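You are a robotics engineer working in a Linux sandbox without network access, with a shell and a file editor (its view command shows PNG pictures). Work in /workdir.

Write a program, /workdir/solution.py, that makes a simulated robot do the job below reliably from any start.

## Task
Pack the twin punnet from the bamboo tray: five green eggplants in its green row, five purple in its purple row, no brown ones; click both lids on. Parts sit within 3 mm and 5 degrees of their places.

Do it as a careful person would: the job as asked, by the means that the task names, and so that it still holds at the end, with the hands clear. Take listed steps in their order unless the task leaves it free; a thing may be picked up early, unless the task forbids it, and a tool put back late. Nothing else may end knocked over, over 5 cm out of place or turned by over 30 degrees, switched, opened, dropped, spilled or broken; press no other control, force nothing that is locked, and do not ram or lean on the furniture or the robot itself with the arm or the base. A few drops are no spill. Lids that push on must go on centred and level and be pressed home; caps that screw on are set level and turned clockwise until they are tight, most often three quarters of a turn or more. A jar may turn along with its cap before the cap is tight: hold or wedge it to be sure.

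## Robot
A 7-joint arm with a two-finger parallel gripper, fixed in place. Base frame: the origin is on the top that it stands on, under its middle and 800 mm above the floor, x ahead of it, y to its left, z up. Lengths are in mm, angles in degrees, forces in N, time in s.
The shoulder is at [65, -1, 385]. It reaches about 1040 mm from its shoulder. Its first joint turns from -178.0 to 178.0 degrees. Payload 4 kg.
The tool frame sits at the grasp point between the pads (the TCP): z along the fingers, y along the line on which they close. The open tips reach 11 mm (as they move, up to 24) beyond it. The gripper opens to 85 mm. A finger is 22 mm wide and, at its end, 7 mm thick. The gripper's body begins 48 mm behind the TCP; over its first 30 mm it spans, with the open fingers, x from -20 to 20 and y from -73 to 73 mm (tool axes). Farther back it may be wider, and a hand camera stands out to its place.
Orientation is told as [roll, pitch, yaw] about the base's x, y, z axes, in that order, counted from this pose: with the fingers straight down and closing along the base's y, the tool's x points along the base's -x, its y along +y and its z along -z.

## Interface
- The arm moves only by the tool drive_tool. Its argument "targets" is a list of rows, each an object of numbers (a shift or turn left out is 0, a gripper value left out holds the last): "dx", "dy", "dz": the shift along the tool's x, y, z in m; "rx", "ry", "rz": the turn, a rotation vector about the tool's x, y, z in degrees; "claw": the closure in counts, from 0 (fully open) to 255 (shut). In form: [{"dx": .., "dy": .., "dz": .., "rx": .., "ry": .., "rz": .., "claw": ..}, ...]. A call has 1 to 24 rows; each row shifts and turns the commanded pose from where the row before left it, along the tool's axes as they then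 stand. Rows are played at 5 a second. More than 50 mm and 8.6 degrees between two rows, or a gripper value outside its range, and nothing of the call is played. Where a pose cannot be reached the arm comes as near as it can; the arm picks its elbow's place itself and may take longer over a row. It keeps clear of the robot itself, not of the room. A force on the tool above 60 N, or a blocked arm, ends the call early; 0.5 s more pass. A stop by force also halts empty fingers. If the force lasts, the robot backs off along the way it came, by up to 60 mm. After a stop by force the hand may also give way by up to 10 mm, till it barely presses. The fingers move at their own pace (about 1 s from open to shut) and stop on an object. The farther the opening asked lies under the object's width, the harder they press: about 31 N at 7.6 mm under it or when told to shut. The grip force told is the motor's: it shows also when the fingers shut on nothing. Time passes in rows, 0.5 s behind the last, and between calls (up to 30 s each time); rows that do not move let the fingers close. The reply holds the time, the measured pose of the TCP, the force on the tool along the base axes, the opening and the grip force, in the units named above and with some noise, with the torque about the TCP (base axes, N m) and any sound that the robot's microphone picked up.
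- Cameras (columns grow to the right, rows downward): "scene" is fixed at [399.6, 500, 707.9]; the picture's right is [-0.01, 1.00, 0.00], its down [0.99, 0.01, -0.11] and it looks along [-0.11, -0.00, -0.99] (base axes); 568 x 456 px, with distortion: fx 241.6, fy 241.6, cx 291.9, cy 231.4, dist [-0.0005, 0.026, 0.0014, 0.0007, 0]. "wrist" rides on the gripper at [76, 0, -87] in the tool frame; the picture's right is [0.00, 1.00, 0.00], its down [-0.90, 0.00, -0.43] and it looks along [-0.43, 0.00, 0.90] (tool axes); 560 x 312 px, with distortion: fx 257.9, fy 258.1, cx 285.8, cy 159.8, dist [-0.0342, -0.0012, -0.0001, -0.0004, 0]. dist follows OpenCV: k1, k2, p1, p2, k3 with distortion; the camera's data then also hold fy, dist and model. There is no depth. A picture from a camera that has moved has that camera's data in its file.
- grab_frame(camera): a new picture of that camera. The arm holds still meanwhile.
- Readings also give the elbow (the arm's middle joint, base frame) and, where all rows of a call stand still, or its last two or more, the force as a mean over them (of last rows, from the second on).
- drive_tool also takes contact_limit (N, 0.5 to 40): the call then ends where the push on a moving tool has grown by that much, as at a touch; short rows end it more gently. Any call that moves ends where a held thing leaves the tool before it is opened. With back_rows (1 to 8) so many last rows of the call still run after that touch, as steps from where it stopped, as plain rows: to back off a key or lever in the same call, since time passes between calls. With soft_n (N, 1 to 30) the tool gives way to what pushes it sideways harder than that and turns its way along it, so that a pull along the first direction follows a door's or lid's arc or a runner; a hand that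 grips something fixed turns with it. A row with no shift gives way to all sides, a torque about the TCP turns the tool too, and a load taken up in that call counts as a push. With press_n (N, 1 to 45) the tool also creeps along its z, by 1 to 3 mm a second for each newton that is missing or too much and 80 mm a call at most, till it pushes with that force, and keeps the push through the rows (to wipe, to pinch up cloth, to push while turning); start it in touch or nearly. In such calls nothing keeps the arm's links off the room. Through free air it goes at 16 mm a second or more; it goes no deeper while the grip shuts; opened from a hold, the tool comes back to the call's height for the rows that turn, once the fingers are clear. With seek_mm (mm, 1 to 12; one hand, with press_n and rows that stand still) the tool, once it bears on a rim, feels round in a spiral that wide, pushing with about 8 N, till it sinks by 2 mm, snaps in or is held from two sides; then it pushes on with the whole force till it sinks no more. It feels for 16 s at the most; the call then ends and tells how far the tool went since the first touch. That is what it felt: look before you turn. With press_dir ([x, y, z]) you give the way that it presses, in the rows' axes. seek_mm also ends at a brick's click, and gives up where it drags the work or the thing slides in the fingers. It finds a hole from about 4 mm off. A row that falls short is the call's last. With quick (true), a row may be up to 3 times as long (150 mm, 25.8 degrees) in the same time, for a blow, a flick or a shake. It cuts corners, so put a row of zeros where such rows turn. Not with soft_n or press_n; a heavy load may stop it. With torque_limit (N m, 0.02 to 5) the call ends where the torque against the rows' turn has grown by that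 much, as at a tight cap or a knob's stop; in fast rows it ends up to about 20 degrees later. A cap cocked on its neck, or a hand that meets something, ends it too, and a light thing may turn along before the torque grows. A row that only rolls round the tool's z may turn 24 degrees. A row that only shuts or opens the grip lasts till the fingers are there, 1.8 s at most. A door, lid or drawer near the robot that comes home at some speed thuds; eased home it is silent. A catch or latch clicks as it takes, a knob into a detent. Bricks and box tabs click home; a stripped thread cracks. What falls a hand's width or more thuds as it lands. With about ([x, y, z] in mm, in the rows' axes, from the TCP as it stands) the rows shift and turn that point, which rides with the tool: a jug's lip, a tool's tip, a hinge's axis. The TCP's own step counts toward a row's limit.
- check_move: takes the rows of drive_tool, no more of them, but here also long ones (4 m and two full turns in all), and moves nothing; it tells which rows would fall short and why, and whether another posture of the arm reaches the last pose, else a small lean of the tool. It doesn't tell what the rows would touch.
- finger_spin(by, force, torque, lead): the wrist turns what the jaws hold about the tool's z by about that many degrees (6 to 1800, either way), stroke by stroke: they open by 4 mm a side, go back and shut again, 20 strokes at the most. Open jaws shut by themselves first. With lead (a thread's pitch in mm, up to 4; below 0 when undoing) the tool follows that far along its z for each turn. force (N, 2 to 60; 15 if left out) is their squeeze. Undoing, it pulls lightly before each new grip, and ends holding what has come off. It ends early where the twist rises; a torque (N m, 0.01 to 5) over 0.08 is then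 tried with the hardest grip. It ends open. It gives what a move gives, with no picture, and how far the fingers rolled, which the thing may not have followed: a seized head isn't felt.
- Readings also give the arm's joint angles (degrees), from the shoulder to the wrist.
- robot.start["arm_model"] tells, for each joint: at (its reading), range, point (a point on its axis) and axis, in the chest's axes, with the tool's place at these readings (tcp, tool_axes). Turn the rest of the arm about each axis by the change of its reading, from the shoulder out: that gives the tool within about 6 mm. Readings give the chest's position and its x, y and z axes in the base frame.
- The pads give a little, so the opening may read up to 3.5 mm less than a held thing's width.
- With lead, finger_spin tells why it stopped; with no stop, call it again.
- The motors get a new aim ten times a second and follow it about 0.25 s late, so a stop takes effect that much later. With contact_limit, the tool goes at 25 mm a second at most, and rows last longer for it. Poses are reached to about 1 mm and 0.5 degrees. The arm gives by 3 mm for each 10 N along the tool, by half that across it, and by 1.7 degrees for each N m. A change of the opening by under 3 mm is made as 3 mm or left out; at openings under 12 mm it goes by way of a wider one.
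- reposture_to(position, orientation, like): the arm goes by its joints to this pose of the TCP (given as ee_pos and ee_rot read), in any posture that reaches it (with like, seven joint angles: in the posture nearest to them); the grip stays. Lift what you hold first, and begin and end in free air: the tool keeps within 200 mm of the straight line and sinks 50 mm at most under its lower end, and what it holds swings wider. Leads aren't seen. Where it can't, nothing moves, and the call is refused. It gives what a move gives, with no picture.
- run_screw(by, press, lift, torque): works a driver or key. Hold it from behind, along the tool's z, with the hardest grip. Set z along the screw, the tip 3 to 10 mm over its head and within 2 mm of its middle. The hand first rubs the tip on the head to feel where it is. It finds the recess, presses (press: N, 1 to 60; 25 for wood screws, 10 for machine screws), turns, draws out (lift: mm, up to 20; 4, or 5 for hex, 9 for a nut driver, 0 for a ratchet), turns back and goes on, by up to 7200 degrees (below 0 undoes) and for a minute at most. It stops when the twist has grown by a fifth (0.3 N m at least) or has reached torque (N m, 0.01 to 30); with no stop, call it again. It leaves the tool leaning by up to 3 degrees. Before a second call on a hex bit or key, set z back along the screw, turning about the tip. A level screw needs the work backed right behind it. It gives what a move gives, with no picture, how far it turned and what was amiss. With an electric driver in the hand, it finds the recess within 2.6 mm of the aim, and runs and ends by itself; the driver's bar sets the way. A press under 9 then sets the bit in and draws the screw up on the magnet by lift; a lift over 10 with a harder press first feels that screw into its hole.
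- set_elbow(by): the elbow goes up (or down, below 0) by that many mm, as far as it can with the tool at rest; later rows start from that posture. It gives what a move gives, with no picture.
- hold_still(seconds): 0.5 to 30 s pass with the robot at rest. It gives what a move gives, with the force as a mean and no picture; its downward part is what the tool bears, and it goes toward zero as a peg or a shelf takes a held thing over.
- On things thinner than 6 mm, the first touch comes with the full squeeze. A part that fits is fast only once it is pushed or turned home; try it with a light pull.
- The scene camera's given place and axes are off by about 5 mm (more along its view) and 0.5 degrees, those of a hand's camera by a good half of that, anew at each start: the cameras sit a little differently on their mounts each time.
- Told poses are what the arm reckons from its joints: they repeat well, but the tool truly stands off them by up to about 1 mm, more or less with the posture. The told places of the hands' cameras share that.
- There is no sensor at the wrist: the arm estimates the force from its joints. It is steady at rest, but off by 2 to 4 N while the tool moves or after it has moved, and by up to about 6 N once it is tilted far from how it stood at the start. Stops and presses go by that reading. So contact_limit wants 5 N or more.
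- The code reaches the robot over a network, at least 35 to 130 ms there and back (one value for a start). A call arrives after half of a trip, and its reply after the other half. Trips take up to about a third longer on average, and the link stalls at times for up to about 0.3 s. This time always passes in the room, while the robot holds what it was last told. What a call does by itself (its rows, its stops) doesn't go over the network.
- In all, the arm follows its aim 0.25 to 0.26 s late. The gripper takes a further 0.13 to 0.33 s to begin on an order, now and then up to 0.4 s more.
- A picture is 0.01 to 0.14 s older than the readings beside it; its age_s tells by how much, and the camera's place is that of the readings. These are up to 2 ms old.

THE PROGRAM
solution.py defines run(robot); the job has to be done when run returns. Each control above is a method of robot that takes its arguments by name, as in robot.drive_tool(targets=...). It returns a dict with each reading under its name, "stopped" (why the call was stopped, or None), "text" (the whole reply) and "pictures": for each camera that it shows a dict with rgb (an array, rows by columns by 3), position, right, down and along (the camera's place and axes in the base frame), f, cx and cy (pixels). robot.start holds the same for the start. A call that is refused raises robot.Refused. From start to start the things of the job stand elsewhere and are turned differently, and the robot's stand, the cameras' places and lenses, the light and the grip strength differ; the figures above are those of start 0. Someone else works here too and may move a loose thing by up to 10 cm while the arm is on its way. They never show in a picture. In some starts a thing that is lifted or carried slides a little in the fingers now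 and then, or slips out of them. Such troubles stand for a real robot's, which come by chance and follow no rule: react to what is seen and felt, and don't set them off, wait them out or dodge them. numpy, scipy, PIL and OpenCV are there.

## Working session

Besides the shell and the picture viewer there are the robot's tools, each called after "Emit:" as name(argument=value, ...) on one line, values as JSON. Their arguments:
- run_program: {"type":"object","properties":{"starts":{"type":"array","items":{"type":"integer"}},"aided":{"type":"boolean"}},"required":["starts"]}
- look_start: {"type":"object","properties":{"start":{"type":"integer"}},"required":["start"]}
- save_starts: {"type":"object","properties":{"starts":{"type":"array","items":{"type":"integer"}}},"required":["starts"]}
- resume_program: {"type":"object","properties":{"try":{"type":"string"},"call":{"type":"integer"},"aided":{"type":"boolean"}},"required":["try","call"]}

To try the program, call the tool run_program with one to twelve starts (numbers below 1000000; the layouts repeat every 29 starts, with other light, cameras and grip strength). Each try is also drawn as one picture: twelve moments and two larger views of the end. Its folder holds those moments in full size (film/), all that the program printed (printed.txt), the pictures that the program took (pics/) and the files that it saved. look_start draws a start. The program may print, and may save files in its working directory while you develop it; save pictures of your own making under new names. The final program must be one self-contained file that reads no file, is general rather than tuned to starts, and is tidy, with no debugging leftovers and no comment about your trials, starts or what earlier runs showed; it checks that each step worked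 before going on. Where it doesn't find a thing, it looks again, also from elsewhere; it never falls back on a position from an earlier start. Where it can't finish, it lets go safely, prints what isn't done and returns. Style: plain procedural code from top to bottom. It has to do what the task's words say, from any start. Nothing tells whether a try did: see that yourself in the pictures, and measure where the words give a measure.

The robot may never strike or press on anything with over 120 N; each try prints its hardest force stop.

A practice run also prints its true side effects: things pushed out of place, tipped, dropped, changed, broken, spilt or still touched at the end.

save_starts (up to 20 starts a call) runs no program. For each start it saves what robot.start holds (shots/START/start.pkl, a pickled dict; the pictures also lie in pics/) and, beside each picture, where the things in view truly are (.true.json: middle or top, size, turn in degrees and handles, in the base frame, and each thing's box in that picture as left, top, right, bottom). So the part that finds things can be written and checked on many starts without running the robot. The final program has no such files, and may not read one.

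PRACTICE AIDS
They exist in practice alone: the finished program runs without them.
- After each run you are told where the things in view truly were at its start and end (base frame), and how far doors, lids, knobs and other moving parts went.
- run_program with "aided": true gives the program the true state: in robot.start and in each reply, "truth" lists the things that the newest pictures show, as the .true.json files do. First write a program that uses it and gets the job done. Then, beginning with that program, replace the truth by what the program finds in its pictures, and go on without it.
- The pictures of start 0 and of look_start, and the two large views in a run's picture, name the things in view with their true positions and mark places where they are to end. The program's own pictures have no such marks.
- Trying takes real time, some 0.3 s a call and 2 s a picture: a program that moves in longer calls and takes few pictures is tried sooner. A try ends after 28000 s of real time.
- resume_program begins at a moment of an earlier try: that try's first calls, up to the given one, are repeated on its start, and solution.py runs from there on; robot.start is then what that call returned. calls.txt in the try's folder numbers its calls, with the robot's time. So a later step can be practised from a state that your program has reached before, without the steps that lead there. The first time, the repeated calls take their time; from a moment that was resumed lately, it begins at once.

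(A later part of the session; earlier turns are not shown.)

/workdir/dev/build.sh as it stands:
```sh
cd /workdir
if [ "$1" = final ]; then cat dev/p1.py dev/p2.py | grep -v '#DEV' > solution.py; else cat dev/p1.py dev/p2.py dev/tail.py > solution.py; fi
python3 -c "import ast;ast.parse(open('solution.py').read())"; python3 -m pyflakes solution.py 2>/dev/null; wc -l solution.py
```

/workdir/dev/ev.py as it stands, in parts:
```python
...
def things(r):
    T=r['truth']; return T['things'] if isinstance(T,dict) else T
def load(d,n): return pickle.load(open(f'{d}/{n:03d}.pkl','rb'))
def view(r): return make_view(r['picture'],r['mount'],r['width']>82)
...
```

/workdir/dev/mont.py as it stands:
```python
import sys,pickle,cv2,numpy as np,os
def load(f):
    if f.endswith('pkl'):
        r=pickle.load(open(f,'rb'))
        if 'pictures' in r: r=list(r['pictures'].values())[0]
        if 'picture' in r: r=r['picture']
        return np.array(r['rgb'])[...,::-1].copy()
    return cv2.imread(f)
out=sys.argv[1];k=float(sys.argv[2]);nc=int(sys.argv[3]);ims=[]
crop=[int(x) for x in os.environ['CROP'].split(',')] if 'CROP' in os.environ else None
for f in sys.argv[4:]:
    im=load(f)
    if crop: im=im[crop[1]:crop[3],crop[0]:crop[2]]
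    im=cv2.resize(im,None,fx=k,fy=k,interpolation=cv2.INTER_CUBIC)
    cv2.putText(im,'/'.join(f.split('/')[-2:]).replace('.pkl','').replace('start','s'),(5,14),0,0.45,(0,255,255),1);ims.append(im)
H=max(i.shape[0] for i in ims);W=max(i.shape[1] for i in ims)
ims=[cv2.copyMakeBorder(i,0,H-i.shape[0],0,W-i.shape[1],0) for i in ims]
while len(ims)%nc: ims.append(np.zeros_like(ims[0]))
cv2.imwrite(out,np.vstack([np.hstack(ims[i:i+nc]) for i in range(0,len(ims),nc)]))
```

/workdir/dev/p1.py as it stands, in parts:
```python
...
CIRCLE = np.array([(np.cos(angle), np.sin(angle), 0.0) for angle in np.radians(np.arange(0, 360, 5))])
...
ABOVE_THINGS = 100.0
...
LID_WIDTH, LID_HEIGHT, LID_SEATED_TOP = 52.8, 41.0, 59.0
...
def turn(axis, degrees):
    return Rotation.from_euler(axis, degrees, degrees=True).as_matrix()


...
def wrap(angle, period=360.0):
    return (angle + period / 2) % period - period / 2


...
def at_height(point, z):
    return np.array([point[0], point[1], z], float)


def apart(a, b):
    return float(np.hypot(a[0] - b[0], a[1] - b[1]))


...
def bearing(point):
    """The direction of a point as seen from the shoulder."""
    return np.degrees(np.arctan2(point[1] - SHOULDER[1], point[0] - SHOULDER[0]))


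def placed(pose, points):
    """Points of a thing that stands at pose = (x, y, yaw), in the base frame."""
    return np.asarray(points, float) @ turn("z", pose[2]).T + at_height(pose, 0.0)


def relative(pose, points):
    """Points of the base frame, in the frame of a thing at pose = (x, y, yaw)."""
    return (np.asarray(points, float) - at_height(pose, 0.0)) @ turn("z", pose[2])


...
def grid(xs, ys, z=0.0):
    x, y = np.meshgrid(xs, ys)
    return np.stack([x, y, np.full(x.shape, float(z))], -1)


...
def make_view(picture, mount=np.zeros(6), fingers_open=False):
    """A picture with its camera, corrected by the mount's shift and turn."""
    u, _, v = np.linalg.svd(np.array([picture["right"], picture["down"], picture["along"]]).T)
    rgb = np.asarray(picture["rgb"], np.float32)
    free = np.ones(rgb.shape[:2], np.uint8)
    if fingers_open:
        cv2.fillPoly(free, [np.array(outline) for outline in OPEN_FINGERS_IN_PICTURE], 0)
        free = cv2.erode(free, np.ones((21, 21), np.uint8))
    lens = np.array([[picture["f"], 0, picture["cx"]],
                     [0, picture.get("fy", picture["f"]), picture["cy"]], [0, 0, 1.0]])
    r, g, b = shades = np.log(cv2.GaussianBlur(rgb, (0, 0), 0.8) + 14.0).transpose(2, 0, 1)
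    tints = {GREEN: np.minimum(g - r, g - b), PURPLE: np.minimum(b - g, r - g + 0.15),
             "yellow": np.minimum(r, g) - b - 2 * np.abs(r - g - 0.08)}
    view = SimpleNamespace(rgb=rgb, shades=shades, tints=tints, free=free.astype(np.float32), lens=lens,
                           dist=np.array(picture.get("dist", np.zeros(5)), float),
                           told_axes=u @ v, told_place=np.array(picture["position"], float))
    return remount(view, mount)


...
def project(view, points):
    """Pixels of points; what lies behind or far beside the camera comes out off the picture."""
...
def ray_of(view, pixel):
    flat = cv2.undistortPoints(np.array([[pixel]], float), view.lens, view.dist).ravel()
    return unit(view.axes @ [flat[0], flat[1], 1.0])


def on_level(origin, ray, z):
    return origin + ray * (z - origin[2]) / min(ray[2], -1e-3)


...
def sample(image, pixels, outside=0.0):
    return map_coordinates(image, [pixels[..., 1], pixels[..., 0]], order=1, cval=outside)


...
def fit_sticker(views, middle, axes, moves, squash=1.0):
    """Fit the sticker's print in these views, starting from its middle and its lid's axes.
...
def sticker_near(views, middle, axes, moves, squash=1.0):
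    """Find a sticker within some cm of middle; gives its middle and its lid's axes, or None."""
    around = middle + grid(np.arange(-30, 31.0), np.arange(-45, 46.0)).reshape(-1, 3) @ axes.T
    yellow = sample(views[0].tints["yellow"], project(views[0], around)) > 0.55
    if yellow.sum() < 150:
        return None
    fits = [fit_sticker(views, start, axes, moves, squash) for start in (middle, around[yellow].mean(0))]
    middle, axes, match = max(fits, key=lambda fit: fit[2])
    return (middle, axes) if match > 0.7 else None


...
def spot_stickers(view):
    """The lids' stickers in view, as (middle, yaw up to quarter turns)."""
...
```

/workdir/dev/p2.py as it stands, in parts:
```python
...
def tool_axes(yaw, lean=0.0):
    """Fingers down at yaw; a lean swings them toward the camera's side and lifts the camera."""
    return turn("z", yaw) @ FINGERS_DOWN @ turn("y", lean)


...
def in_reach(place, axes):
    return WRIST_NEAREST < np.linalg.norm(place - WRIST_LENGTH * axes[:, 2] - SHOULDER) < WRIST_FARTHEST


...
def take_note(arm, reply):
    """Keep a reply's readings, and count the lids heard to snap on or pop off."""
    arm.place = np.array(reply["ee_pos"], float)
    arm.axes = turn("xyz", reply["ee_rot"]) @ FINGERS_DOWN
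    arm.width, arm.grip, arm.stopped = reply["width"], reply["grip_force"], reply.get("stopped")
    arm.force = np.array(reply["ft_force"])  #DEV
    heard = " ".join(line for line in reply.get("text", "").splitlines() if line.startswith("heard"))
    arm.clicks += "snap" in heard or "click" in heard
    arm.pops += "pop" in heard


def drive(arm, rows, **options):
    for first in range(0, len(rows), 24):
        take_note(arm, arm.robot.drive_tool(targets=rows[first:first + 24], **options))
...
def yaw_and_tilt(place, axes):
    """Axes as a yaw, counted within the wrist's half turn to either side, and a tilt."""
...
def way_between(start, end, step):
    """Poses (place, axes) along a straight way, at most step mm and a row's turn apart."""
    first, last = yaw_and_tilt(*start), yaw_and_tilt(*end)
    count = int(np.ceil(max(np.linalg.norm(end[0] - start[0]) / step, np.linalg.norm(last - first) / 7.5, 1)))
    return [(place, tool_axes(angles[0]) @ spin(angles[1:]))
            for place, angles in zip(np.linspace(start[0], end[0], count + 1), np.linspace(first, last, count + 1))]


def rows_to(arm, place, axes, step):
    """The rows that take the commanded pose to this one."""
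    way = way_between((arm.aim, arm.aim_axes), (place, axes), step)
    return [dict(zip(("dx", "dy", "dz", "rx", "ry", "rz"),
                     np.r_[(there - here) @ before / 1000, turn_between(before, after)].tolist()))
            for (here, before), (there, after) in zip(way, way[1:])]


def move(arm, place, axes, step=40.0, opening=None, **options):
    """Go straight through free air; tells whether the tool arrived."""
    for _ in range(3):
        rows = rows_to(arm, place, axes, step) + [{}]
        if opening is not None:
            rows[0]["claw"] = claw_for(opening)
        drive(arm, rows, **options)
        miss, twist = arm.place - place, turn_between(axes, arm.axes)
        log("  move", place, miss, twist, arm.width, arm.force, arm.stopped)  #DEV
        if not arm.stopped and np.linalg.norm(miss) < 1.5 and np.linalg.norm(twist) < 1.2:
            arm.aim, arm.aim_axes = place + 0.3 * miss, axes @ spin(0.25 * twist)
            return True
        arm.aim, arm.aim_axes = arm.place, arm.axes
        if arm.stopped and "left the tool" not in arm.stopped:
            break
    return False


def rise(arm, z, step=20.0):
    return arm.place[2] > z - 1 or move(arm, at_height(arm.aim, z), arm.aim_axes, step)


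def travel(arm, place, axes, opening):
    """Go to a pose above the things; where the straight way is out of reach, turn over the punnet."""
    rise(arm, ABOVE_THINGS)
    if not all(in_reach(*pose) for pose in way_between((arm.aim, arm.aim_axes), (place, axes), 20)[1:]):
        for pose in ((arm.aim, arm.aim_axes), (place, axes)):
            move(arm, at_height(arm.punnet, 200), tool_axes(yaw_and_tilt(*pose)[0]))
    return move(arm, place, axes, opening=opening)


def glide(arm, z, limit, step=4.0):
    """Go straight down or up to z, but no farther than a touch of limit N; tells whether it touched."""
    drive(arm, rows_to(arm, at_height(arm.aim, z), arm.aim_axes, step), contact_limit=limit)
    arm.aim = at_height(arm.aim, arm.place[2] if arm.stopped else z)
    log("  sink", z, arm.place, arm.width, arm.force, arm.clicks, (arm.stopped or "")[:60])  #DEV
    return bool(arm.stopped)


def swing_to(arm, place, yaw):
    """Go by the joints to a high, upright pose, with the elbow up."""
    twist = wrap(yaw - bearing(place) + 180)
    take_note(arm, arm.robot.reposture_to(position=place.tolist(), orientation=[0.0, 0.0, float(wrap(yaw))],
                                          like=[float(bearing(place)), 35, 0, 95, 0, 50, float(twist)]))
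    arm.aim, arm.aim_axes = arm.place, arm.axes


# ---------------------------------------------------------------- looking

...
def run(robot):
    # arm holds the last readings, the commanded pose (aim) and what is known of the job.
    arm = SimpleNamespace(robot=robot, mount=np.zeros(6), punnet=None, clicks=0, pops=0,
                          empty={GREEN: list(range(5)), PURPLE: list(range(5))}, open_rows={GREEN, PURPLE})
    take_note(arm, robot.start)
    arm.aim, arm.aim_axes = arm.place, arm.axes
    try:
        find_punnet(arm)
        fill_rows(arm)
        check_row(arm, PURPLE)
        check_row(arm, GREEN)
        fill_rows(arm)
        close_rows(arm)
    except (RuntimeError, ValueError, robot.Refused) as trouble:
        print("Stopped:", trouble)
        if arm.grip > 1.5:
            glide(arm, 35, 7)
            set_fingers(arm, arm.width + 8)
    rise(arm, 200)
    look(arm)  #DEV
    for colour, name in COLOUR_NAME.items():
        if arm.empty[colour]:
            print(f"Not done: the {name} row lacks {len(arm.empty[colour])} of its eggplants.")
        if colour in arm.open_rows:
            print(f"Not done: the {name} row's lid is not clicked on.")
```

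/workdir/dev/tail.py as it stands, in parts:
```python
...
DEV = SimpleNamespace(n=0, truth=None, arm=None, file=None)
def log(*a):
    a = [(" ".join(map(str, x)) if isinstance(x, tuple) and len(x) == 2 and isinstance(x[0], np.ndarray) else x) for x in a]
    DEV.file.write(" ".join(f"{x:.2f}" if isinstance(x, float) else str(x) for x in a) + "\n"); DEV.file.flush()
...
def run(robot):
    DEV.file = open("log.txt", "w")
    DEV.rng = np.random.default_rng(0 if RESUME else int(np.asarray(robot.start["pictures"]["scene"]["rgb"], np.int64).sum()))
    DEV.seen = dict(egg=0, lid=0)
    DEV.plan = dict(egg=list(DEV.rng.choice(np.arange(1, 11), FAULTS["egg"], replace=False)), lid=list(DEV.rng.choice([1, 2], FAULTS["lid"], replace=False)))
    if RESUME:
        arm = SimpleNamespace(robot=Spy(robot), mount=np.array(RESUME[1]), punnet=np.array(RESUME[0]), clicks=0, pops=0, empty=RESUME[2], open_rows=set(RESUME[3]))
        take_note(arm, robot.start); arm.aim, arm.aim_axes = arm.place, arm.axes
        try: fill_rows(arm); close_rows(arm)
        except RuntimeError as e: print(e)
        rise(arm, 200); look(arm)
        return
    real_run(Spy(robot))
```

View /workdir/runs/026_start152/film.png

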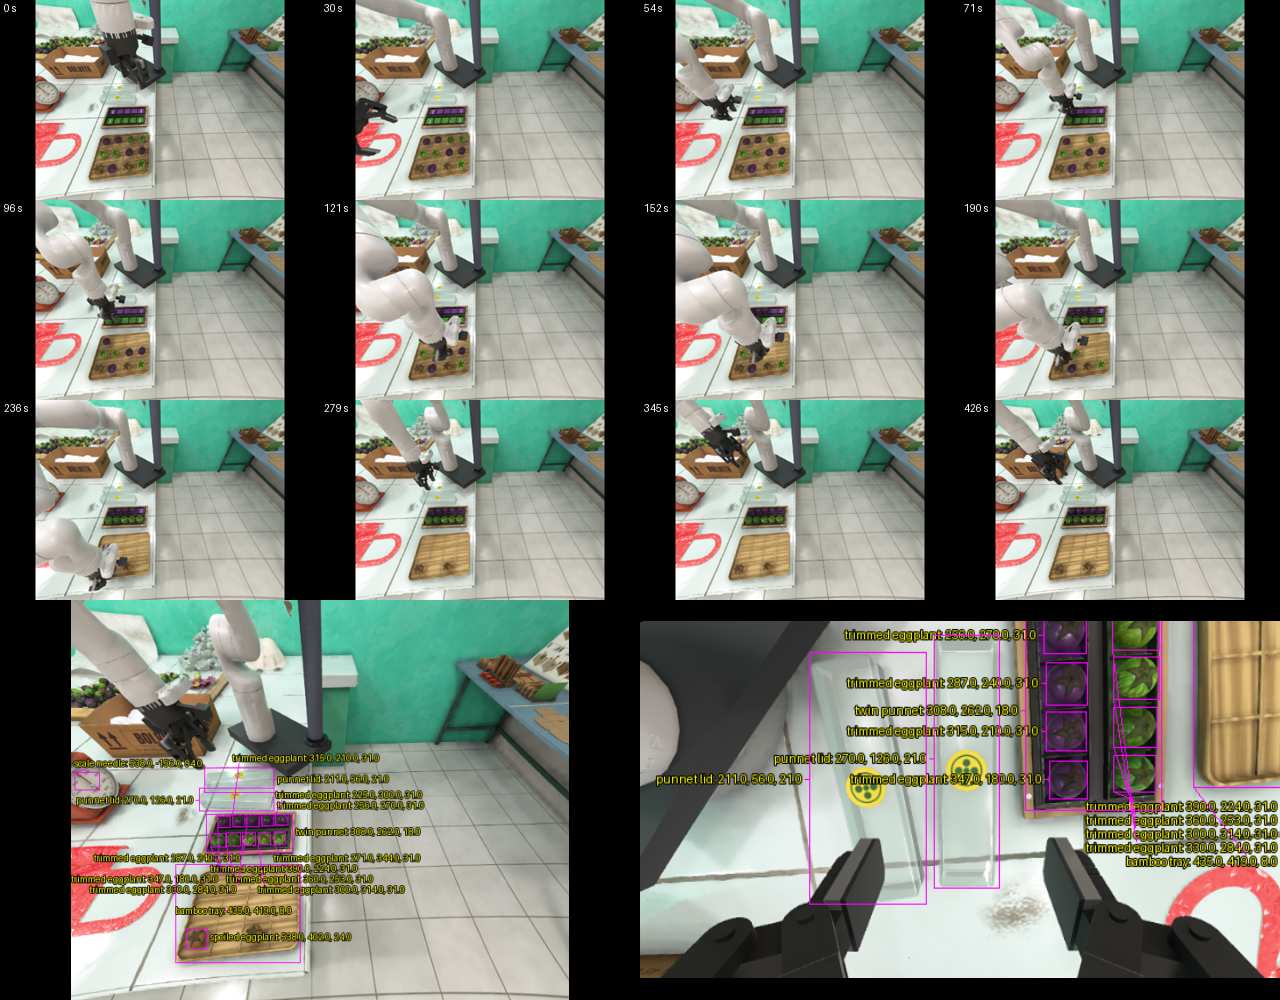

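```bash
cd /workdir; sh dev/build.sh; grep -A12 "^== lid" runs/016_start123/log.txt | head -30 | cut -c1-140
```

```text
1151 solution.py
== lid 1 [269.5 125.6  41. ] (-90, 5, 0)
  move [270.6 124.3 160.9] [0.8 0.1 0.3] [0.2 0.1 0.1] 68.20 [ 0.3 -0.8  1.1] None
  move [270.6 124.3  95.9] [-0.3  0.  -0. ] [-0.1  0.2  0.2] 68.20 [0.2 0.8 0.8] None
  pic 72 call 253 [('lid', [270.0, 126.0, 21.0], -139.0, 0)]
lid rough [0.3 0.2 0.6] [-0.3  0.1 -0. ]
lid seen [ 0.5 -0.   0. ] [ 0.  0. -0.]
  move [271.1 124.3  75.9] [ 0.7 -0.3 -0.1] [-0.1  0.2  0.1] 68.20 [-1.1  0.   1.3] None
  sink 50.92 [271.6 124.6  50.4] 68.20 [0.3 0.5 2.5] 0 
lid gripped [271.5 124.5  51.2] 48.60 6.30
  pic 73 call 257 [('lid', [270.0, 126.0, 21.0], -139.0, 0)]
  move [271.3 124.2  55.2] [0.3 0.  0.5] [-0.2  0.2 -0.4] 47.60 [ 1.2  0.  -0.5] None
  move [256.  164.2  54.9] [0.2 0.2 0.7] [-0.3  0.1 -0.2] 47.60 [ 1.1 -0.6 -0.1] None
  sink 50.92 [256.2 164.2  51.5] 47.60 [-0.2 -0.1  1.5] 0 
--
== lid 1 [253.6 165.9  41. ] (-90, 0, 0)
  move [253.6 165.9 161. ] [-0.1  0.7 -0.1] [ 0.1  0.1 -0.4] 67.90 [-0.2  0.2  0. ] None
  move [253.6 165.9  96. ] [-0.  -0.1 -0.6] [-0.1  0.1  0.1] 67.90 [ 0.3 -0.2  0.8] None
  pic 75 call 267 [('lid', [254.0, 166.0, 21.0], -135.0, 0)]
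lid rough [1.2 0.2 0.5] [ 0.3 -0.  -0.1]
lid seen [ 1.4 -0.   0. ] [ 0.   0.  -0.1]
  move [255.  165.9  76. ] [-0.1 -0.2 -0.2] [-0.1  0.1  0.1] 67.90 [0.2 1.1 0.6] None
  sink 51.00 [254.9 165.9  50.4] 67.90 [0.8 1.2 1.3] 0 
lid gripped [254.6 165.8  51.3] 47.60 3.80
  pic 76 call 271 [('lid', [255.0, 166.0, 21.0], -135.0, 0)]
  move [255.  165.8 122. ] [0.4 0.2 0. ] [ 0.1 -0.1  0. ] 47.60 [-0.6  0.1 -0.6] None
!! injected lid 0 8
  move [330.3 283.6 119.3] [-0.5  0.3 -0.1] [ 0.   0.2 -0.1] 46.50 [-0.1 -0.2  0.2] None
--
== lid 1 [204.1  46.7  41. ] (-90, 25, 0)
  move [211.   41.7 159.1] [-0.6 -0.3  0.1] [ 0.   0.  -0.1] 68.20 [ 0.6 -0.7  0.4] None
```

Emit:
run_program(starts=[152], aided=true)

```text
start 152: the program ran to its end; ended at 426 s after 381 calls; force stops 0; side effects: none; picture: runs/027_start152/film.png
truly, at the start (base frame, mm): trimmed eggplant middle [407.0, 520.0, 24.0], turned 14.0 degrees; trimmed eggplant middle [369.0, 480.0, 24.0], turned 153.0 degrees; trimmed eggplant middle [332.0, 438.0, 24.0], turned -21.0 degrees; trimmed eggplant middle [414.0, 441.0, 24.0], turned 48.0 degrees; trimmed eggplant middle [374.0, 399.0, 24.0], turned 40.0 degrees; trimmed eggplant middle [499.0, 441.0, 24.0], turned -101.0 degrees; trimmed eggplant middle [458.0, 400.0, 24.0], turned -48.0 degrees; trimmed eggplant middle [417.0, 354.0, 24.0], turned 126.0 degrees; trimmed eggplant middle [498.0, 361.0, 24.0], turned -161.0 degrees; trimmed eggplant middle [459.0, 319.0, 24.0], turned -135.0 degrees; punnet lid middle [270.0, 126.0, 21.0], turned -139.0 degrees; punnet lid middle [211.0, 56.0, 21.0], turned -130.0 degrees; twin punnet middle [308.0, 262.0, 18.0], turned -135.0 degrees; bamboo tray middle [435.0, 419.0, 8.0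], turned -133.0 degrees; spoiled eggplant middle [454.0, 483.0, 24.0], turned 147.0 degrees; spoiled eggplant middle [538.0, 402.0, 24.0], turned 176.0 degrees
truly, at the end (base frame, mm): trimmed eggplant middle [270.0, 344.0, 31.0], turned 13.0 degrees; trimmed eggplant middle [286.0, 241.0, 31.0], turned 153.0 degrees; trimmed eggplant middle [391.0, 224.0, 31.0], turned -22.0 degrees; trimmed eggplant middle [256.0, 270.0, 31.0], turned 48.0 degrees; trimmed eggplant middle [360.0, 253.0, 31.0], turned 40.0 degrees; trimmed eggplant middle [227.0, 301.0, 31.0], turned -102.0 degrees; trimmed eggplant middle [300.0, 315.0, 31.0], turned -48.0 degrees; trimmed eggplant middle [346.0, 180.0, 31.0], turned 125.0 degrees; trimmed eggplant middle [330.0, 286.0, 31.0], turned -161.0 degrees; trimmed eggplant middle [316.0, 210.0, 31.0], turned -135.0 degrees; punnet lid middle [270.0, 126.0, 21.0], turned -139.0 degrees; punnet lid middle [211.0, 56.0, 21.0], turned -130.0 degrees; twin punnet middle [308.0, 262.0, 18.0], turned -135.0 degrees; scale needle middle [538.0, -156.0, 94.0], turned to -0.0 degrees (shut -60.0, open 410.0); bamboo tray middle [435.0, 419.0, 8.0], turned -133.0 degrees; spoiled eggplant middle [538.0, 402.0, 24.0], turned 176.0 degrees
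truly, parts that move: scale needle turns from -60 (shut) to 410 (open) degrees: -0 at the start, -0 to -0 on the way, -0 at the end
Stopped: a lid could not be put on
Not done: the green row's lid is not clicked on.
Not done: the purple row's lid is not clicked on.
```

```bash
cd /workdir; grep -B4 -A16 -m2 "^== lid" runs/027_start152/log.txt | cut -c1-140 | head -44; grep "^== lid" runs/027_start152/log.txt | cut -c28- | tr '\n' ' '
```

```text
stickers []
  move [219.  173.1 295.3] [ 0.4  0.5 -0.2] [-0.  -0.1 -0.1] 85.00 [0.1 1.8 0.9] None
  pic 71 call 245 
stickers [[-124.0, -69.0, 41.0], [-214.0, -76.0, 42.0]]
== lid 1 [269. 126.  41.] (-90, 5, 0)
  move [270.2 124.7 160.9] [-0.3  0.2 -0. ] [-0.2  0.3 -0.1] 68.20 [-1.9  1.9  0.2] None
  move [270.2 124.7  95.9] [0.6 0.1 7.6] [ 0.4 -0.2  0.1] 68.20 [-1.4  1.  -0.8] None
  move [270.2 124.7  95.9] [0.8 0.6 6. ] [ 0.5 -0.2  0.1] 68.20 [-1.1  1.5 -1. ] None
  move [270.2 124.7  95.9] [1.5 0.5 4.7] [ 0.5 -0.2  0.1] 68.20 [-1.5  1.8 -0.6] None
  move [271.7 125.2 125. ] [-1.  0.  0.] [0.3 0.1 0.1] 68.20 [-2.1  0.7  0.1] None
  move [329.9 284.1 134. ] [-0.3  0.4 -0.2] [ 0.2  0.4 -0.1] 68.20 [-1.9  1.2  0.4] None
  pic 72 call 253 [('ant', [330.0, 286.0, 31.0], -161.0, 3)]
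lid on row None
  move [246.   83.8 266.4] [ 0.5  0.3 -0.1] [0.  0.1 0.1] 85.00 [-1.8 -0.1  0. ] None
  pic 73 call 255 
stickers [[-123.0, -69.0, 39.0], [-214.0, -76.0, 41.0]]
== lid 1 [269.  126.4  41. ] (-90, 10, 0)
  move [271.2 123.7 160.7] [ 0.5 -0.4 -0.4] [ 0.2  0.3 -0. ] 68.20 [-1.2  2.3  0.3] None
  move [271.2 123.7  95.7] [1.  0.7 9.8] [ 0.4  0.2 -0. ] 68.20 [-1.2  0.8 -0.2] None
  move [271.2 123.7  95.7] [1.  0.9 7.1] [ 0.4  0.2 -0. ] 68.20 [-2.2  0.4  0. ] None
  move [271.2 123.7  95.7] [1.2 0.8 5.9] [ 0.4  0.2 -0. ] 68.20 [-1.8 -0.3 -0.8] None
  move [272.4 124.5 125. ] [ 0.2 -0.6  0.6] [0.3 0.  0.1] 68.20 [-0.5  0.9 -0.9] None
  move [329.9 284.1 134. ] [ 0.5 -0.  -0.8] [ 0.3 -0.4  0. ] 68.20 [-2.5  1.   0.2] None
  pic 74 call 263 [('ant', [330.0, 286.0, 31.0], -161.0, 3)]
lid on row None
  move [246.   83.8 266.4] [-0.1  0.5  0.4] [-0.  -0.2  0. ] 85.00 [-2.9  1.  -0.6] None
  pic 75 call 265 
stickers [[-124.0, -68.0, 39.0], [-214.0, -76.0, 41.0]]
== lid 1 [268.7 126.4  41. ] (-90, 15, 0)
  move [272.1 122.4 160.3] [-0.2  0.3 -0.5] [ 0.2 -0.1  0.2] 55.30 [-2.3  0.5  1. ] None
  move [272.1 122.4  95.3] [ 1.   0.4 10.2] [ 0.4 -0.2  0.2] 55.30 [-3.1  0.6  0.5] None
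  move [272.1 122.4  95.3] [1.  0.6 8.9] [ 0.4 -0.1  0.2] 55.30 [-3.3  0.5  0.6] None
  move [272.1 122.4  95.3] [1.4 0.5 6.4] [ 0.4 -0.2  0.3] 55.30 [-3.1  0.6  1.1] None
-90, 5, 0) ] (-90, 10, 0) ] (-90, 15, 0) ] (-90, 5, -25) ] (-90, 5, 0) ] (-90, 20, 0) ] (-90, 10, 25) ] (-90, 10, -25) ] (-90, 0, -50) ] (-90, 10, 0) ] (-90, 25, 0) ] (-90, 15, 25) ] (-90, 15, -25) 
```

```bash
cd /workdir; cat dev/p1.py dev/p2.py | grep -v '#DEV' > solution.py; cat >> solution.py <<'E'

def run(robot):
    arm = SimpleNamespace(robot=robot, clicks=0, pops=0, punnet=np.array([308,262,45.]))
    take_note(arm, robot.start); arm.aim, arm.aim_axes = arm.place, arm.axes
    print([k for k in robot.start])
    print(robot.start["text"][:700])
    place=np.array([270.2,124.7,51]);axes=arm.axes
    print(robot.check_move(targets=rows_to(arm,place,axes,25))["text"][:900])
    r=robot.drive_tool(targets=rows_to(arm,at_height(place,96),axes,25)+[{}]);print(r["text"][:700])
    take_note(arm,r); arm.aim, arm.aim_axes = arm.place, arm.axes
    move(arm, at_height(place,200), axes)
    yaw=yaw_and_tilt(arm.place,arm.axes)[0]
    r=robot.reposture_to(position=at_height(place,200).tolist(), orientation=[0.0, 0.0, float(wrap(yaw))], like=[float(bearing(place)), 35, 0, 95, 0, 50, float(wrap(yaw - bearing(place) + 180))])
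    print(r["text"][:700])
    take_note(arm,r); arm.aim, arm.aim_axes = arm.place, arm.axes
    print(move(arm, at_height(place,96), axes), arm.place)
    print(robot.check_move(targets=rows_to(arm,place,axes,25))["text"][:600])
E
```

```text
(no output)
```

Emit:
resume_program(try="runs/027_start152", call=246)

```text
start 152: the program ran to its end; ended at 290 s after 7 calls; force stops 0; side effects: none; picture: runs/028_start152/film.png
truly, at the start (base frame, mm): trimmed eggplant middle [407.0, 520.0, 24.0], turned 14.0 degrees; trimmed eggplant middle [369.0, 480.0, 24.0], turned 153.0 degrees; trimmed eggplant middle [332.0, 438.0, 24.0], turned -21.0 degrees; trimmed eggplant middle [414.0, 441.0, 24.0], turned 48.0 degrees; trimmed eggplant middle [374.0, 399.0, 24.0], turned 40.0 degrees; trimmed eggplant middle [499.0, 441.0, 24.0], turned -101.0 degrees; trimmed eggplant middle [458.0, 400.0, 24.0], turned -48.0 degrees; trimmed eggplant middle [417.0, 354.0, 24.0], turned 126.0 degrees; trimmed eggplant middle [498.0, 361.0, 24.0], turned -161.0 degrees; trimmed eggplant middle [459.0, 319.0, 24.0], turned -135.0 degrees; punnet lid middle [270.0, 126.0, 21.0], turned -139.0 degrees; punnet lid middle [211.0, 56.0, 21.0], turned -130.0 degrees; twin punnet middle [308.0, 262.0, 18.0], turned -135.0 degrees; bamboo tray middle [435.0, 419.0, 8.0], turned -133.0 degrees; spoiled eggplant middle [454.0, 483.0, 24.0], turned 147.0 degrees; spoiled eggplant middle [538.0, 402.0, 24.0], turned 176.0 degrees
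truly, at the end (base frame, mm): trimmed eggplant middle [270.0, 344.0, 31.0], turned 13.0 degrees; trimmed eggplant middle [286.0, 241.0, 31.0], turned 153.0 degrees; trimmed eggplant middle [391.0, 224.0, 31.0], turned -22.0 degrees; trimmed eggplant middle [256.0, 270.0, 31.0], turned 48.0 degrees; trimmed eggplant middle [360.0, 253.0, 31.0], turned 40.0 degrees; trimmed eggplant middle [227.0, 301.0, 31.0], turned -102.0 degrees; trimmed eggplant middle [300.0, 315.0, 31.0], turned -48.0 degrees; trimmed eggplant middle [346.0, 180.0, 31.0], turned 125.0 degrees; trimmed eggplant middle [330.0, 286.0, 31.0], turned -161.0 degrees; trimmed eggplant middle [316.0, 210.0, 31.0], turned -135.0 degrees; punnet lid middle [270.0, 126.0, 21.0], turned -139.0 degrees; punnet lid middle [211.0, 56.0, 21.0], turned -130.0 degrees; twin punnet middle [308.0, 262.0, 18.0], turned -135.0 degrees; bamboo tray middle [435.0, 419.0, 8.0], turned -133.0 degrees; scale needle middle [538.0, -156.0, 94.0], turned to -0.0 degrees (shut -60.0, open 410.0); spoiled eggplant middle [538.0, 402.0, 24.0], turned 176.0 degrees
truly, parts that move: scale needle turns from -60 (shut) to 410 (open) degrees: -0 at the start, -0 to -0 on the way, -0 at the end
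['stopped', 'text', 'clock', 'ee_pos', 'ee_rot', 'ft_force', 'ft_torque', 'width', 'grip_force', 'joint angles', 'elbow', "joints allow a turn about the tool's z of", 'chest position', 'chest axes', 'pictures', 'arm_model']
clock: 278.1
ee_pos: [270.0, 125.0, 160.9]
ee_rot: [0.2, 5.3, -49.4]
ft_force: [-1.9, 1.9, 0.2]
ft_torque: [-0.29, -0.22, -0.02]
width: 68.2
grip_force: 0.0
joint angles: [-145.4, -23.9, -159.6, 140.9, -36.0, 22.5, 148.9]
elbow: [192.0, 113.0, 768.8]
joints allow a turn about the tool's z of: [360.0, -40.0]
chest position: [0.0, 0.0, 384.7]
chest axes: [[1.0, 0.0, 0.0], [0.0, 1.0, 0.0], [0.0, 0.0, 1.0]]
would fall short: row 3, 4, 5 (row 3: joint 3, 4, 7 at its end (1 is at the shoulder); short by 9.0 mm and 0.0 degrees; another posture of the arm reaches the last pose)
clock: 279.4
ee_pos: [270.6, 124.1, 104.1]
ee_rot: [-0.4, 5.0, -49.4]
ft_force: [-1.1, 1.1, 0.6]
ft_torque: [-0.03, -0.15, 0.01]
width: 68.2
grip_force: 0.0
joint angles: [-157.4, -35.6, -175.1, 143.1, -63.4, 8.2, 175.4]
elbow: [279.9, 111.0, 726.9]
out of reach, approached as far as the arm can: row 3 (row 3: joint 3, 4, 7 at its end (1 is at the shoulder); short by 8.0 mm and 0.0 degrees)
joints allow a turn about the tool's z of: [360.0, 0.0]
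chest position: [0.0, 0.0, 384.7]
chest axes: [[1.0, 0.0, 0.0], [0.0, 1.0, 0.0], [0.0, 0.0, 1.0]]
clock: 287.5
ee_pos: [270.3, 125.2, 200.0]
ee_rot: [0.3, 0.1, -49.2]
ft_force: [-2.2, 0.5, 1.1]
ft_torque: [0.23, -0.35, -0.1]
width: 68.2
grip_force: 0.2
joint angles: [1.1, 18.3, -35.4, 138.6, 22.7, 27.9, 75.5]
elbow: [189.0, -4.0, 784.9]
chest position: [0.0, 0.0, 384.7]
chest axes: [[1.0, 0.0, 0.0], [0.0, 1.0, 0.0], [0.0, 0.0, 1.0]]
True [271.  124.8  95.2]
every row is in reach
```

```bash
cd /workdir; python3 - <<'E'
p=open('dev/p2.py').read()
def rep(a,b,n=1):
    global p
    assert p.count(a)==n,(a,p.count(a))
    p=p.replace(a,b)
rep('''    arm.pops += "pop" in heard
''','''    arm.pops += "pop" in heard
    arm.joints = np.array(reply["joint angles"]).round().astype(int)  #DEV
    if "out of reach" in text: log("!! reach", arm.joints, text[text.find("out of reach"):][:160].splitlines()[0])  #DEV
    arm.cramped |= abs(reply["joint angles"][2]) > 90 or "out of reach" in text
''')
rep('''    heard = " ".join(line for line in reply.get("text", "").splitlines() if line.startswith("heard"))
''','''    text = reply.get("text", "")
    heard = " ".join(line for line in text.splitlines() if line.startswith("heard"))
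''')
rep('''    """Keep a reply's readings, and count the lids heard to snap on or pop off."""''','''    """Keep a reply's readings, count the lids heard to snap on or pop off, and note a cramped posture."""''')
rep('''arm.width, arm.force, arm.stopped)  #DEV
        if not''','''arm.width, arm.force, arm.stopped, "J", arm.joints)  #DEV
        if not''')
i=p.index('def travel(');j=p.index('def glide(')
k=p.index('def swing_to(');l=p.index('# ---------------------------------------------------------------- looking')
swing=p[k:l].replace('''    arm.aim, arm.aim_axes = arm.place, arm.axes
''','''    arm.aim, arm.aim_axes, arm.cramped = arm.place, arm.axes, False
    log("swing", arm.place, arm.joints)  #DEV
''')
travel='''def travel(arm, place, axes, opening):
    """Take the empty hand to a pose above the things.

    It goes by way of the air over the punnet where the arm has to be straightened out first,
    or where the straight way is out of reach.
    """
    rise(arm, ABOVE_THINGS)
    way = way_between((arm.aim, arm.aim_axes), (place, axes), 20)
    if arm.cramped or not all(in_reach(*pose) for pose in way[1:]):
        over, yaw = at_height(arm.punnet, 230), yaw_and_tilt(place, axes)[0]
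        move(arm, over, tool_axes(yaw_and_tilt(*way[0])[0]))
        if arm.cramped:
            swing_to(arm, over, yaw)
        move(arm, over, tool_axes(yaw))
    return move(arm, place, axes, opening=opening)


'''
p=p[:i]+swing+travel+p[j:k]+p[l:]
rep("punnet=None, clicks=0, pops=0,","punnet=None, clicks=0, pops=0, cramped=False,")
open('dev/p2.py','w').write(p)
E
sed -i 's/clicks=0, pops=0, empty/clicks=0, pops=0, cramped=False, empty/' dev/tail.py; sh dev/build.sh; python3 dev/mont.py dev/a.png 1 2 runs/027_start152/070.pkl runs/027_start152/073.pkl; grep -B8 -m1 "^stickers" runs/027_start152/log.txt | cut -c1-120
```

```text
1164 solution.py
  pic 68 call 239 [('ant', [300.0, 315.0, 31.0], -48.0, 3)]
egg 0.99 [ 1.2 -0.2] 3.72 0.84
row 1 []
  move [329.9 284.1 134. ] [ 0.4 -0.2 -0.6] [0.2 0.  0. ] 67.50 [-1.7  0.8 -0.3] None
  pic 69 call 241 [('ant', [330.0, 286.0, 31.0], -161.0, 3)]
lid on row None
  move [246.   83.8 266.4] [-0.1  0.8  0.3] [-0.1  0.1  0. ] 85.00 [-2.   1.4 -0.1] None
  pic 70 call 243 
stickers []
```

View /workdir/dev/a.png

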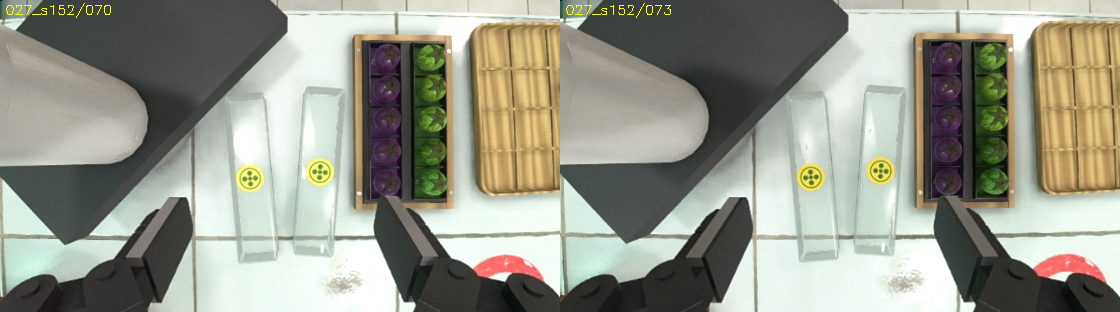

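```bash
cd /workdir; cat > dev/t22.py <<'E'
import sys;sys.path.insert(0,'/workdir/dev')
from ev import *
def dbg(view):
    count, _, stats, _ = cv2.connectedComponentsWithStats(cv2.morphologyEx((view.tints["yellow"] > 0.55).astype(np.uint8), cv2.MORPH_CLOSE,np.ones((7, 7), np.uint8)))
    for left, top, width, height, _ in stats[1:count]:
        middle = on_level(view.place, ray_of(view, (left + (width - 1) / 2, top + (height - 1) / 2)), LID_HEIGHT)
        size = max(width, height) * ((middle - view.place) @ view.axes[:, 2]) / view.lens[0, 0]
        if size<12: continue
        fits = [fit_sticker([view], middle, turn("z", yaw), [0, 1, 2, 5]) for yaw in (0, 30, 60)]
        f2 = [fit_sticker([view], middle, turn("z", yaw), [0, 1, 5]) for yaw in (0, 30, 60)]
        print(left,top,width,height,'%.2f'%(size/36.4),[(round(f[2],2),round(f[0][2])) for f in fits],[round(f[2],2) for f in f2])
for n in (70,71,73):
    print(n);dbg(view(load('runs/027_start152',n)))
E
python3 dev/t22.py | sed 's/np.float64//g'; grep -c "^stickers \[\]" runs/025*/log.txt | tr '\n' ' ' | sed 's/runs.025_start//g;s/.log.txt//g'
```

```text
70
71
326 87 23 22 0.83 [((0.99), 41), ((0.99), 41), ((0.99), 41)] [(0.99), (0.99), (0.99)]
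327 150 22 19 0.88 [((0.98), 42), ((0.98), 43), ((0.98), 42)] [(0.98), (0.98), (0.98)]
73
308 158 26 26 0.92 [((0.99), 39), ((0.99), 39), ((0.99), 39)] [(0.99), (0.99), (0.99)]
238 165 26 25 0.92 [((0.99), 41), ((0.99), 41), ((0.99), 41)] [(0.99), (0.99), (0.99)]
131:0 132:0 133:0 134:0 135:0 136:0 137:0 138:0 139:0 140:0 141:0 142:0 
```

```bash
cd /workdir; cat > dev/t23.py <<'E'
import sys;sys.path.insert(0,'/workdir/dev')
from ev import *
for n in (70,73):
    v=view(load('runs/027_start152',n));y=v.tints['yellow']
    m=cv2.morphologyEx((y > 0.55).astype(np.uint8), cv2.MORPH_CLOSE,np.ones((7, 7), np.uint8))
    c,_,st,_=cv2.connectedComponentsWithStats(m)
    print(n,v.rgb[171,309],v.rgb[160,320],v.rgb[171,331],'%.2f'%y[155:190,305:337].max(),st[1:c].tolist()[:12])
# yellow level on the sticker rim, and on wood / green, across starts
out=[]
for d in sorted(glob.glob('runs/01[345]_start*')+glob.glob('runs/02[0157]_start*')):
    L=open(d+'/log.txt').read()
    m=re.search(r'  pic (\d+)[^\n]*\nstickers \[\[(.*?)\]',L)
    if not m: continue
    r=load(d,int(m[1]));v=view(r);c=placed(r['punnet'],np.array(m[2].split(','),float))
    y=v.tints['yellow'];px=project(v,c+16*CIRCLE)
    r_,g_,b_=v.shades;alt=np.minimum(r_,g_)-b_
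    out.append((round(float(np.median(sample(y,px))),2),d.split('start')[1],round(float(np.median(sample(r_-g_,px))),2),round(float(np.median(sample(alt,px))),2)))
print(sorted(out)[:10],sorted(out)[len(out)//2],len(out))
E
python3 dev/t23.py
```

```text
70 [173. 185.  67.] [250. 254. 126.] [251. 253. 125.] 0.57 [[311, 164, 3, 3, 3], [242, 185, 1, 1, 1]]
73 [230. 223.  91.] [176. 174.  52.] [171. 171.  49.] 0.94 [[308, 158, 26, 26, 515], [238, 165, 26, 25, 515]]
[(0.38, '125', -0.01, 0.55), (0.4, '111', 0.02, 0.53), (0.41, '132', 0.03, 0.49), (0.46, '152', 0.01, 0.6), (0.49, '141', 0.06, 0.54), (0.54, '127', 0.04, 0.62), (0.55, '126', 0.05, 0.62), (0.56, '126', 0.05, 0.62), (0.57, '131', 0.16, 0.72), (0.57, '133', 0.06, 0.61)] (0.62, '138', 0.06, 0.66) 27
```

```bash
cd /workdir; cat > dev/t24.py <<'E'
import sys;sys.path.insert(0,'/workdir/dev')
from ev import *
from multiprocessing import Pool
def new(v):
    r,g,b=v.shades
    return np.minimum(r,g)-b-3*np.maximum(np.abs(r-g-0.05)-0.08,0)
def job(a):
    d,n,kind,c=a
    r=load(d,n);v=view(r);P=r['punnet']
    if kind=='survey': c=placed(P,c)
    else:
        s=[placed(P,(k*31,0,59)) for k in (1,-1)];s=min(s,key=lambda s:apart(s,r['ee'][0]));c=s+turn('z',P[2])@c
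    px=project(v,c+grid(np.arange(-17,18.),np.arange(-17,18.)).reshape(-1,3))
    wood=project(v,placed(P,grid(np.arange(110,260,3.),np.arange(-100,100,3.),8).reshape(-1,3)))
    f=lambda im,p,q:np.percentile(sample(im,p),q)
    return [f(v.tints['yellow'],px,75),f(new(v),px,75),f(new(v),px,55),f(v.tints['yellow'],wood,97),f(new(v),wood,97)],d.split('start')[1],n,kind
J=[]
for d in sorted(glob.glob('runs/01[345]_start*')+glob.glob('runs/02[0157]_start*')):
    L=open(d+'/log.txt').read()
    for m in re.finditer(r'  pic (\d+)[^\n]*\nstickers \[\[(.*?)\]',L): J.append((d,int(m[1]),'survey',np.array(m[2].split(','),float)))
    for m in re.finditer(r'  pic (\d+)[^\n]*\nlid (held \d+|on row) \[(.*?)\]',L): J.append((d,int(m[1]),m[2][:4],np.array(m[3].split(),float)))
J.append(('runs/027_start152',70,'survey',np.array([-124,-69,41.])))
with Pool(8) as p: R=p.map(job,J)
A=np.array([r[0] for r in R]);np.set_printoptions(precision=2)
print(len(A));print(np.percentile(A,(0,1,5,50,95,100),axis=0).T)
for i in np.argsort(A[:,1])[:5]: print(A[i],R[i][1:])
E
python3 dev/t24.py
```

```text
481
[[0.45 0.52 0.67 0.79 0.9  0.97]
 [0.65 0.67 0.75 0.86 0.95 1.02]
 [0.55 0.59 0.69 0.8  0.9  0.95]
 [0.   0.17 0.21 0.3  0.35 0.39]
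 [0.   0.18 0.26 0.37 0.43 0.45]]
[0.51 0.65 0.58 0.26 0.33] ('132', 86, 'survey')
[0.45 0.65 0.55 0.29 0.38] ('152', 70, 'survey')
[0.51 0.65 0.58 0.26 0.33] ('132', 76, 'survey')
[0.49 0.67 0.58 0.29 0.36] ('111', 80, 'survey')
[0.62 0.67 0.64 0.18 0.21] ('131', 73, 'held')
```

```bash
cd /workdir; python3 - <<'E'
p=open('dev/p1.py').read()
def rep(a,b,n=1):
    global p
    assert p.count(a)==n,(a,p.count(a))
    p=p.replace(a,b)
rep('''"yellow": np.minimum(r, g) - b - 2 * np.abs(r - g - 0.08)}''','''"yellow": np.minimum(r, g) - b - 3 * np.maximum(np.abs(r - g - 0.05) - 0.08, 0)}''')
rep('''    yellow = sample(views[0].tints["yellow"], project(views[0], around)) > 0.55
    if yellow.sum() < 150:
        return None
    fits = [fit_sticker(views, start, axes, moves, squash) for start in (middle, around[yellow].mean(0))]
''','''    yellow = sample(views[0].tints["yellow"], project(views[0], around))
    if np.sum(yellow > 0.3) < 150:
        return None
    patch = around[yellow > 0.62 * yellow.max()].mean(0)
    fits = [fit_sticker(views, start, axes, moves, squash) for start in (middle, patch)]
''')
rep('''    count, _, stats, _ = cv2.connectedComponentsWithStats(
        cv2.morphologyEx((view.tints["yellow"] > 0.55).astype(np.uint8), cv2.MORPH_CLOSE,
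                         np.ones((7, 7), np.uint8)))
''','''    yellow = (view.tints["yellow"] > 0.52).astype(np.uint8)
    count, _, stats, _ = cv2.connectedComponentsWithStats(
        cv2.morphologyEx(yellow, cv2.MORPH_CLOSE, np.ones((7, 7), np.uint8)))
''')
open('dev/p1.py','w').write(p)
E
cat > dev/t25.py <<'E'
import sys;sys.path.insert(0,'/workdir/dev')
from ev import *
import p1
from multiprocessing import Pool
def job(a):
    d,n,kind,c=a
    r=load(d,n);v=view(r);P=r['punnet'];lev=turn('z',P[2])
    if kind=='survey':
        got=[relative(P,m) for m,y in spot_stickers(v)]
        old=eval(c)
        miss=[o for o in old if not any(np.linalg.norm(g-o)<4 for g in got)]
        extra=[g.round().tolist() for g in got if not any(np.linalg.norm(g-o)<4 for o in old)]
        return kind,d[-12:],n,(miss,extra) if miss or extra else None
    s=min([placed(P,(k*31,0,59)) for k in (1,-1)],key=lambda s:apart(s,r['ee'][0]))
    M=[];f0=p1.fit_sticker
    def spy(*a,**k): o=f0(*a,**k);M.append(o[2]);return o
    p1.fit_sticker=spy
    if kind=='none': sticker_near([v],s,lev,[0,1,2,3,5]);o=None
    else: o=sticker_near([v],s+lev@(c+[6,-9,0]),lev,[0,1,2,3,5],r['width']/LID_WIDTH if kind=='held' else 1)
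    p1.fit_sticker=f0
    return kind,d[-12:],n,(max(M+[0]),None if o is None else np.linalg.norm(o[0]-s-lev@c))
J=[]
for d in sorted(glob.glob('runs/01[45]_start*')+glob.glob('runs/02[0157]_start*')):
    L=open(d+'/log.txt').read()
    for m in re.finditer(r'  pic (\d+)[^\n]*\nstickers (.*)',L): J.append((d,int(m[1]),'survey',m[2]))
    for m in re.finditer(r'  pic (\d+)[^\n]*\nlid (held \d+|on row) \[(.*?)\]',L): J.append((d,int(m[1]),m[2][:4],np.array(m[3].split(),float)))
    for m in re.finditer(r'  pic (\d+)[^\n]*\nlid on row None',L): J.append((d,int(m[1]),'none',None))
with Pool(8) as p: R=p.map(job,J)
print('survey',sum(r[0]=='survey' for r in R),[r[1:] for r in R if r[0]=='survey' and r[3]][:12])
print('none',sum(r[0]=='none' for r in R),sorted([(round(float(r[3][0]),2),r[1],r[2]) for r in R if r[0]=='none'])[-5:])
H=[r for r in R if r[0] in('held','on r')]
print('held',len(H),sorted([(round(float(r[3][0]),2),r[1],r[2]) for r in H])[:4],sorted([(round(float(r[3][1] or 99),1),r[1],r[2]) for r in H])[-4:])
E
OMP_NUM_THREADS=1 OPENBLAS_NUM_THREADS=1 python3 dev/t25.py
```

```text
multiprocessing.pool.RemoteTraceback: 
"""
Traceback (most recent call last):
  File "/workdir/dev/t25.py", line 11, in job
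    miss=[o for o in old if not any(np.linalg.norm(g-o)<4 for g in got)]
                                ~~~^^^^^^^^^^^^^^^^^^^^^^^^^^^^^^^^^^^^
  File "/workdir/dev/t25.py", line 11, in <genexpr>
    miss=[o for o in old if not any(np.linalg.norm(g-o)<4 for g in got)]
                                                   ~^~
ValueError: setting an array element with a sequence. The requested array has an inhomogeneous shape after 1 dimensions. The detected shape was (2,) + inhomogeneous part.
"""

The above exception was the direct cause of the following exception:

Traceback (most recent call last):
  File "/workdir/dev/t25.py", line 28, in <module>
    with Pool(8) as p: R=p.map(job,J)
                         ~~~~~^^^^^^^
ValueError: setting an array element with a sequence. The requested array has an inhomogeneous shape after 1 dimensions. The detected shape was (2,) + inhomogeneous part.
```

```bash
cd /workdir; sed -i "s/runs\/01\[45\]_start/runs\/015_start/" dev/t25.py; sed -i "s/        old=eval(c)/        old=[o for o in eval(c) if len(o)==3]/" dev/t25.py; OMP_NUM_THREADS=1 OPENBLAS_NUM_THREADS=1 python3 dev/t25.py 2>&1 | tail -5 | cut -c1-1500
```

```text
survey 127 [('015_start111', 80, ([], [[32.0, 1.0, 59.0]])), ('015_start111', 83, ([], [[32.0, 1.0, 59.0]])), ('015_start111', 85, ([], [[33.0, 1.0, 57.0]])), ('015_start112', 77, ([], [[31.0, 0.0, 59.0]])), ('015_start112', 80, ([], [[32.0, 0.0, 59.0]])), ('015_start116', 77, ([], [[32.0, 1.0, 58.0]])), ('015_start116', 80, ([], [[32.0, 2.0, 59.0]])), ('015_start117', 81, ([], [[36.0, 0.0, 54.0]])), ('015_start117', 85, ([], [[36.0, 0.0, 53.0]])), ('020_start119', 110, ([], [[32.0, 0.0, 59.0]])), ('020_start122', 97, ([], [[33.0, 1.0, 58.0]])), ('020_start122', 100, ([], [[32.0, 1.0, 58.0]]))]
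none 70 [(0.33, '021_start129', 131), (0.34, '025_start131', 69), (0.36, '021_start128', 85), (0.36, '025_start136', 69), (0.36, '025_start141', 69)]
held 213 [(0.92, '020_start122', 104), (0.93, '020_start119', 100), (0.93, '020_start126', 105), (0.93, '020_start126', 111)] [(1.3, '025_start140', 78), (1.3, '025_start142', 89), (1.4, '025_start141', 76), (1.5, '021_start128', 95)]
```

```bash
cd /workdir; sed -i "s/for g in got if not any(np.linalg.norm(g-o)<4 for o in old)\]/for g in got if not any(np.linalg.norm(g-o)<4 for o in old) and apart(g,(31,0))>12]/" dev/t25.py; OMP_NUM_THREADS=1 OPENBLAS_NUM_THREADS=1 python3 dev/t25.py 2>&1 | head -1 | cut -c1-900; sh dev/build.sh; grep -n "^FAULTS\|^RESUME" dev/tail.py
```

```text
survey 127 [('020_start125', 86, ([], [[-127.0, -26.0, 40.0], [-227.0, -103.0, 42.0]])), ('020_start125', 87, ([], [[-127.0, -27.0, 41.0]])), ('027_start152', 70, ([], [[-124.0, -69.0, 40.0], [-214.0, -76.0, 41.0]]))]
1165 solution.py
17:FAULTS = dict(egg=0, lid=0)
18:RESUME = None
```

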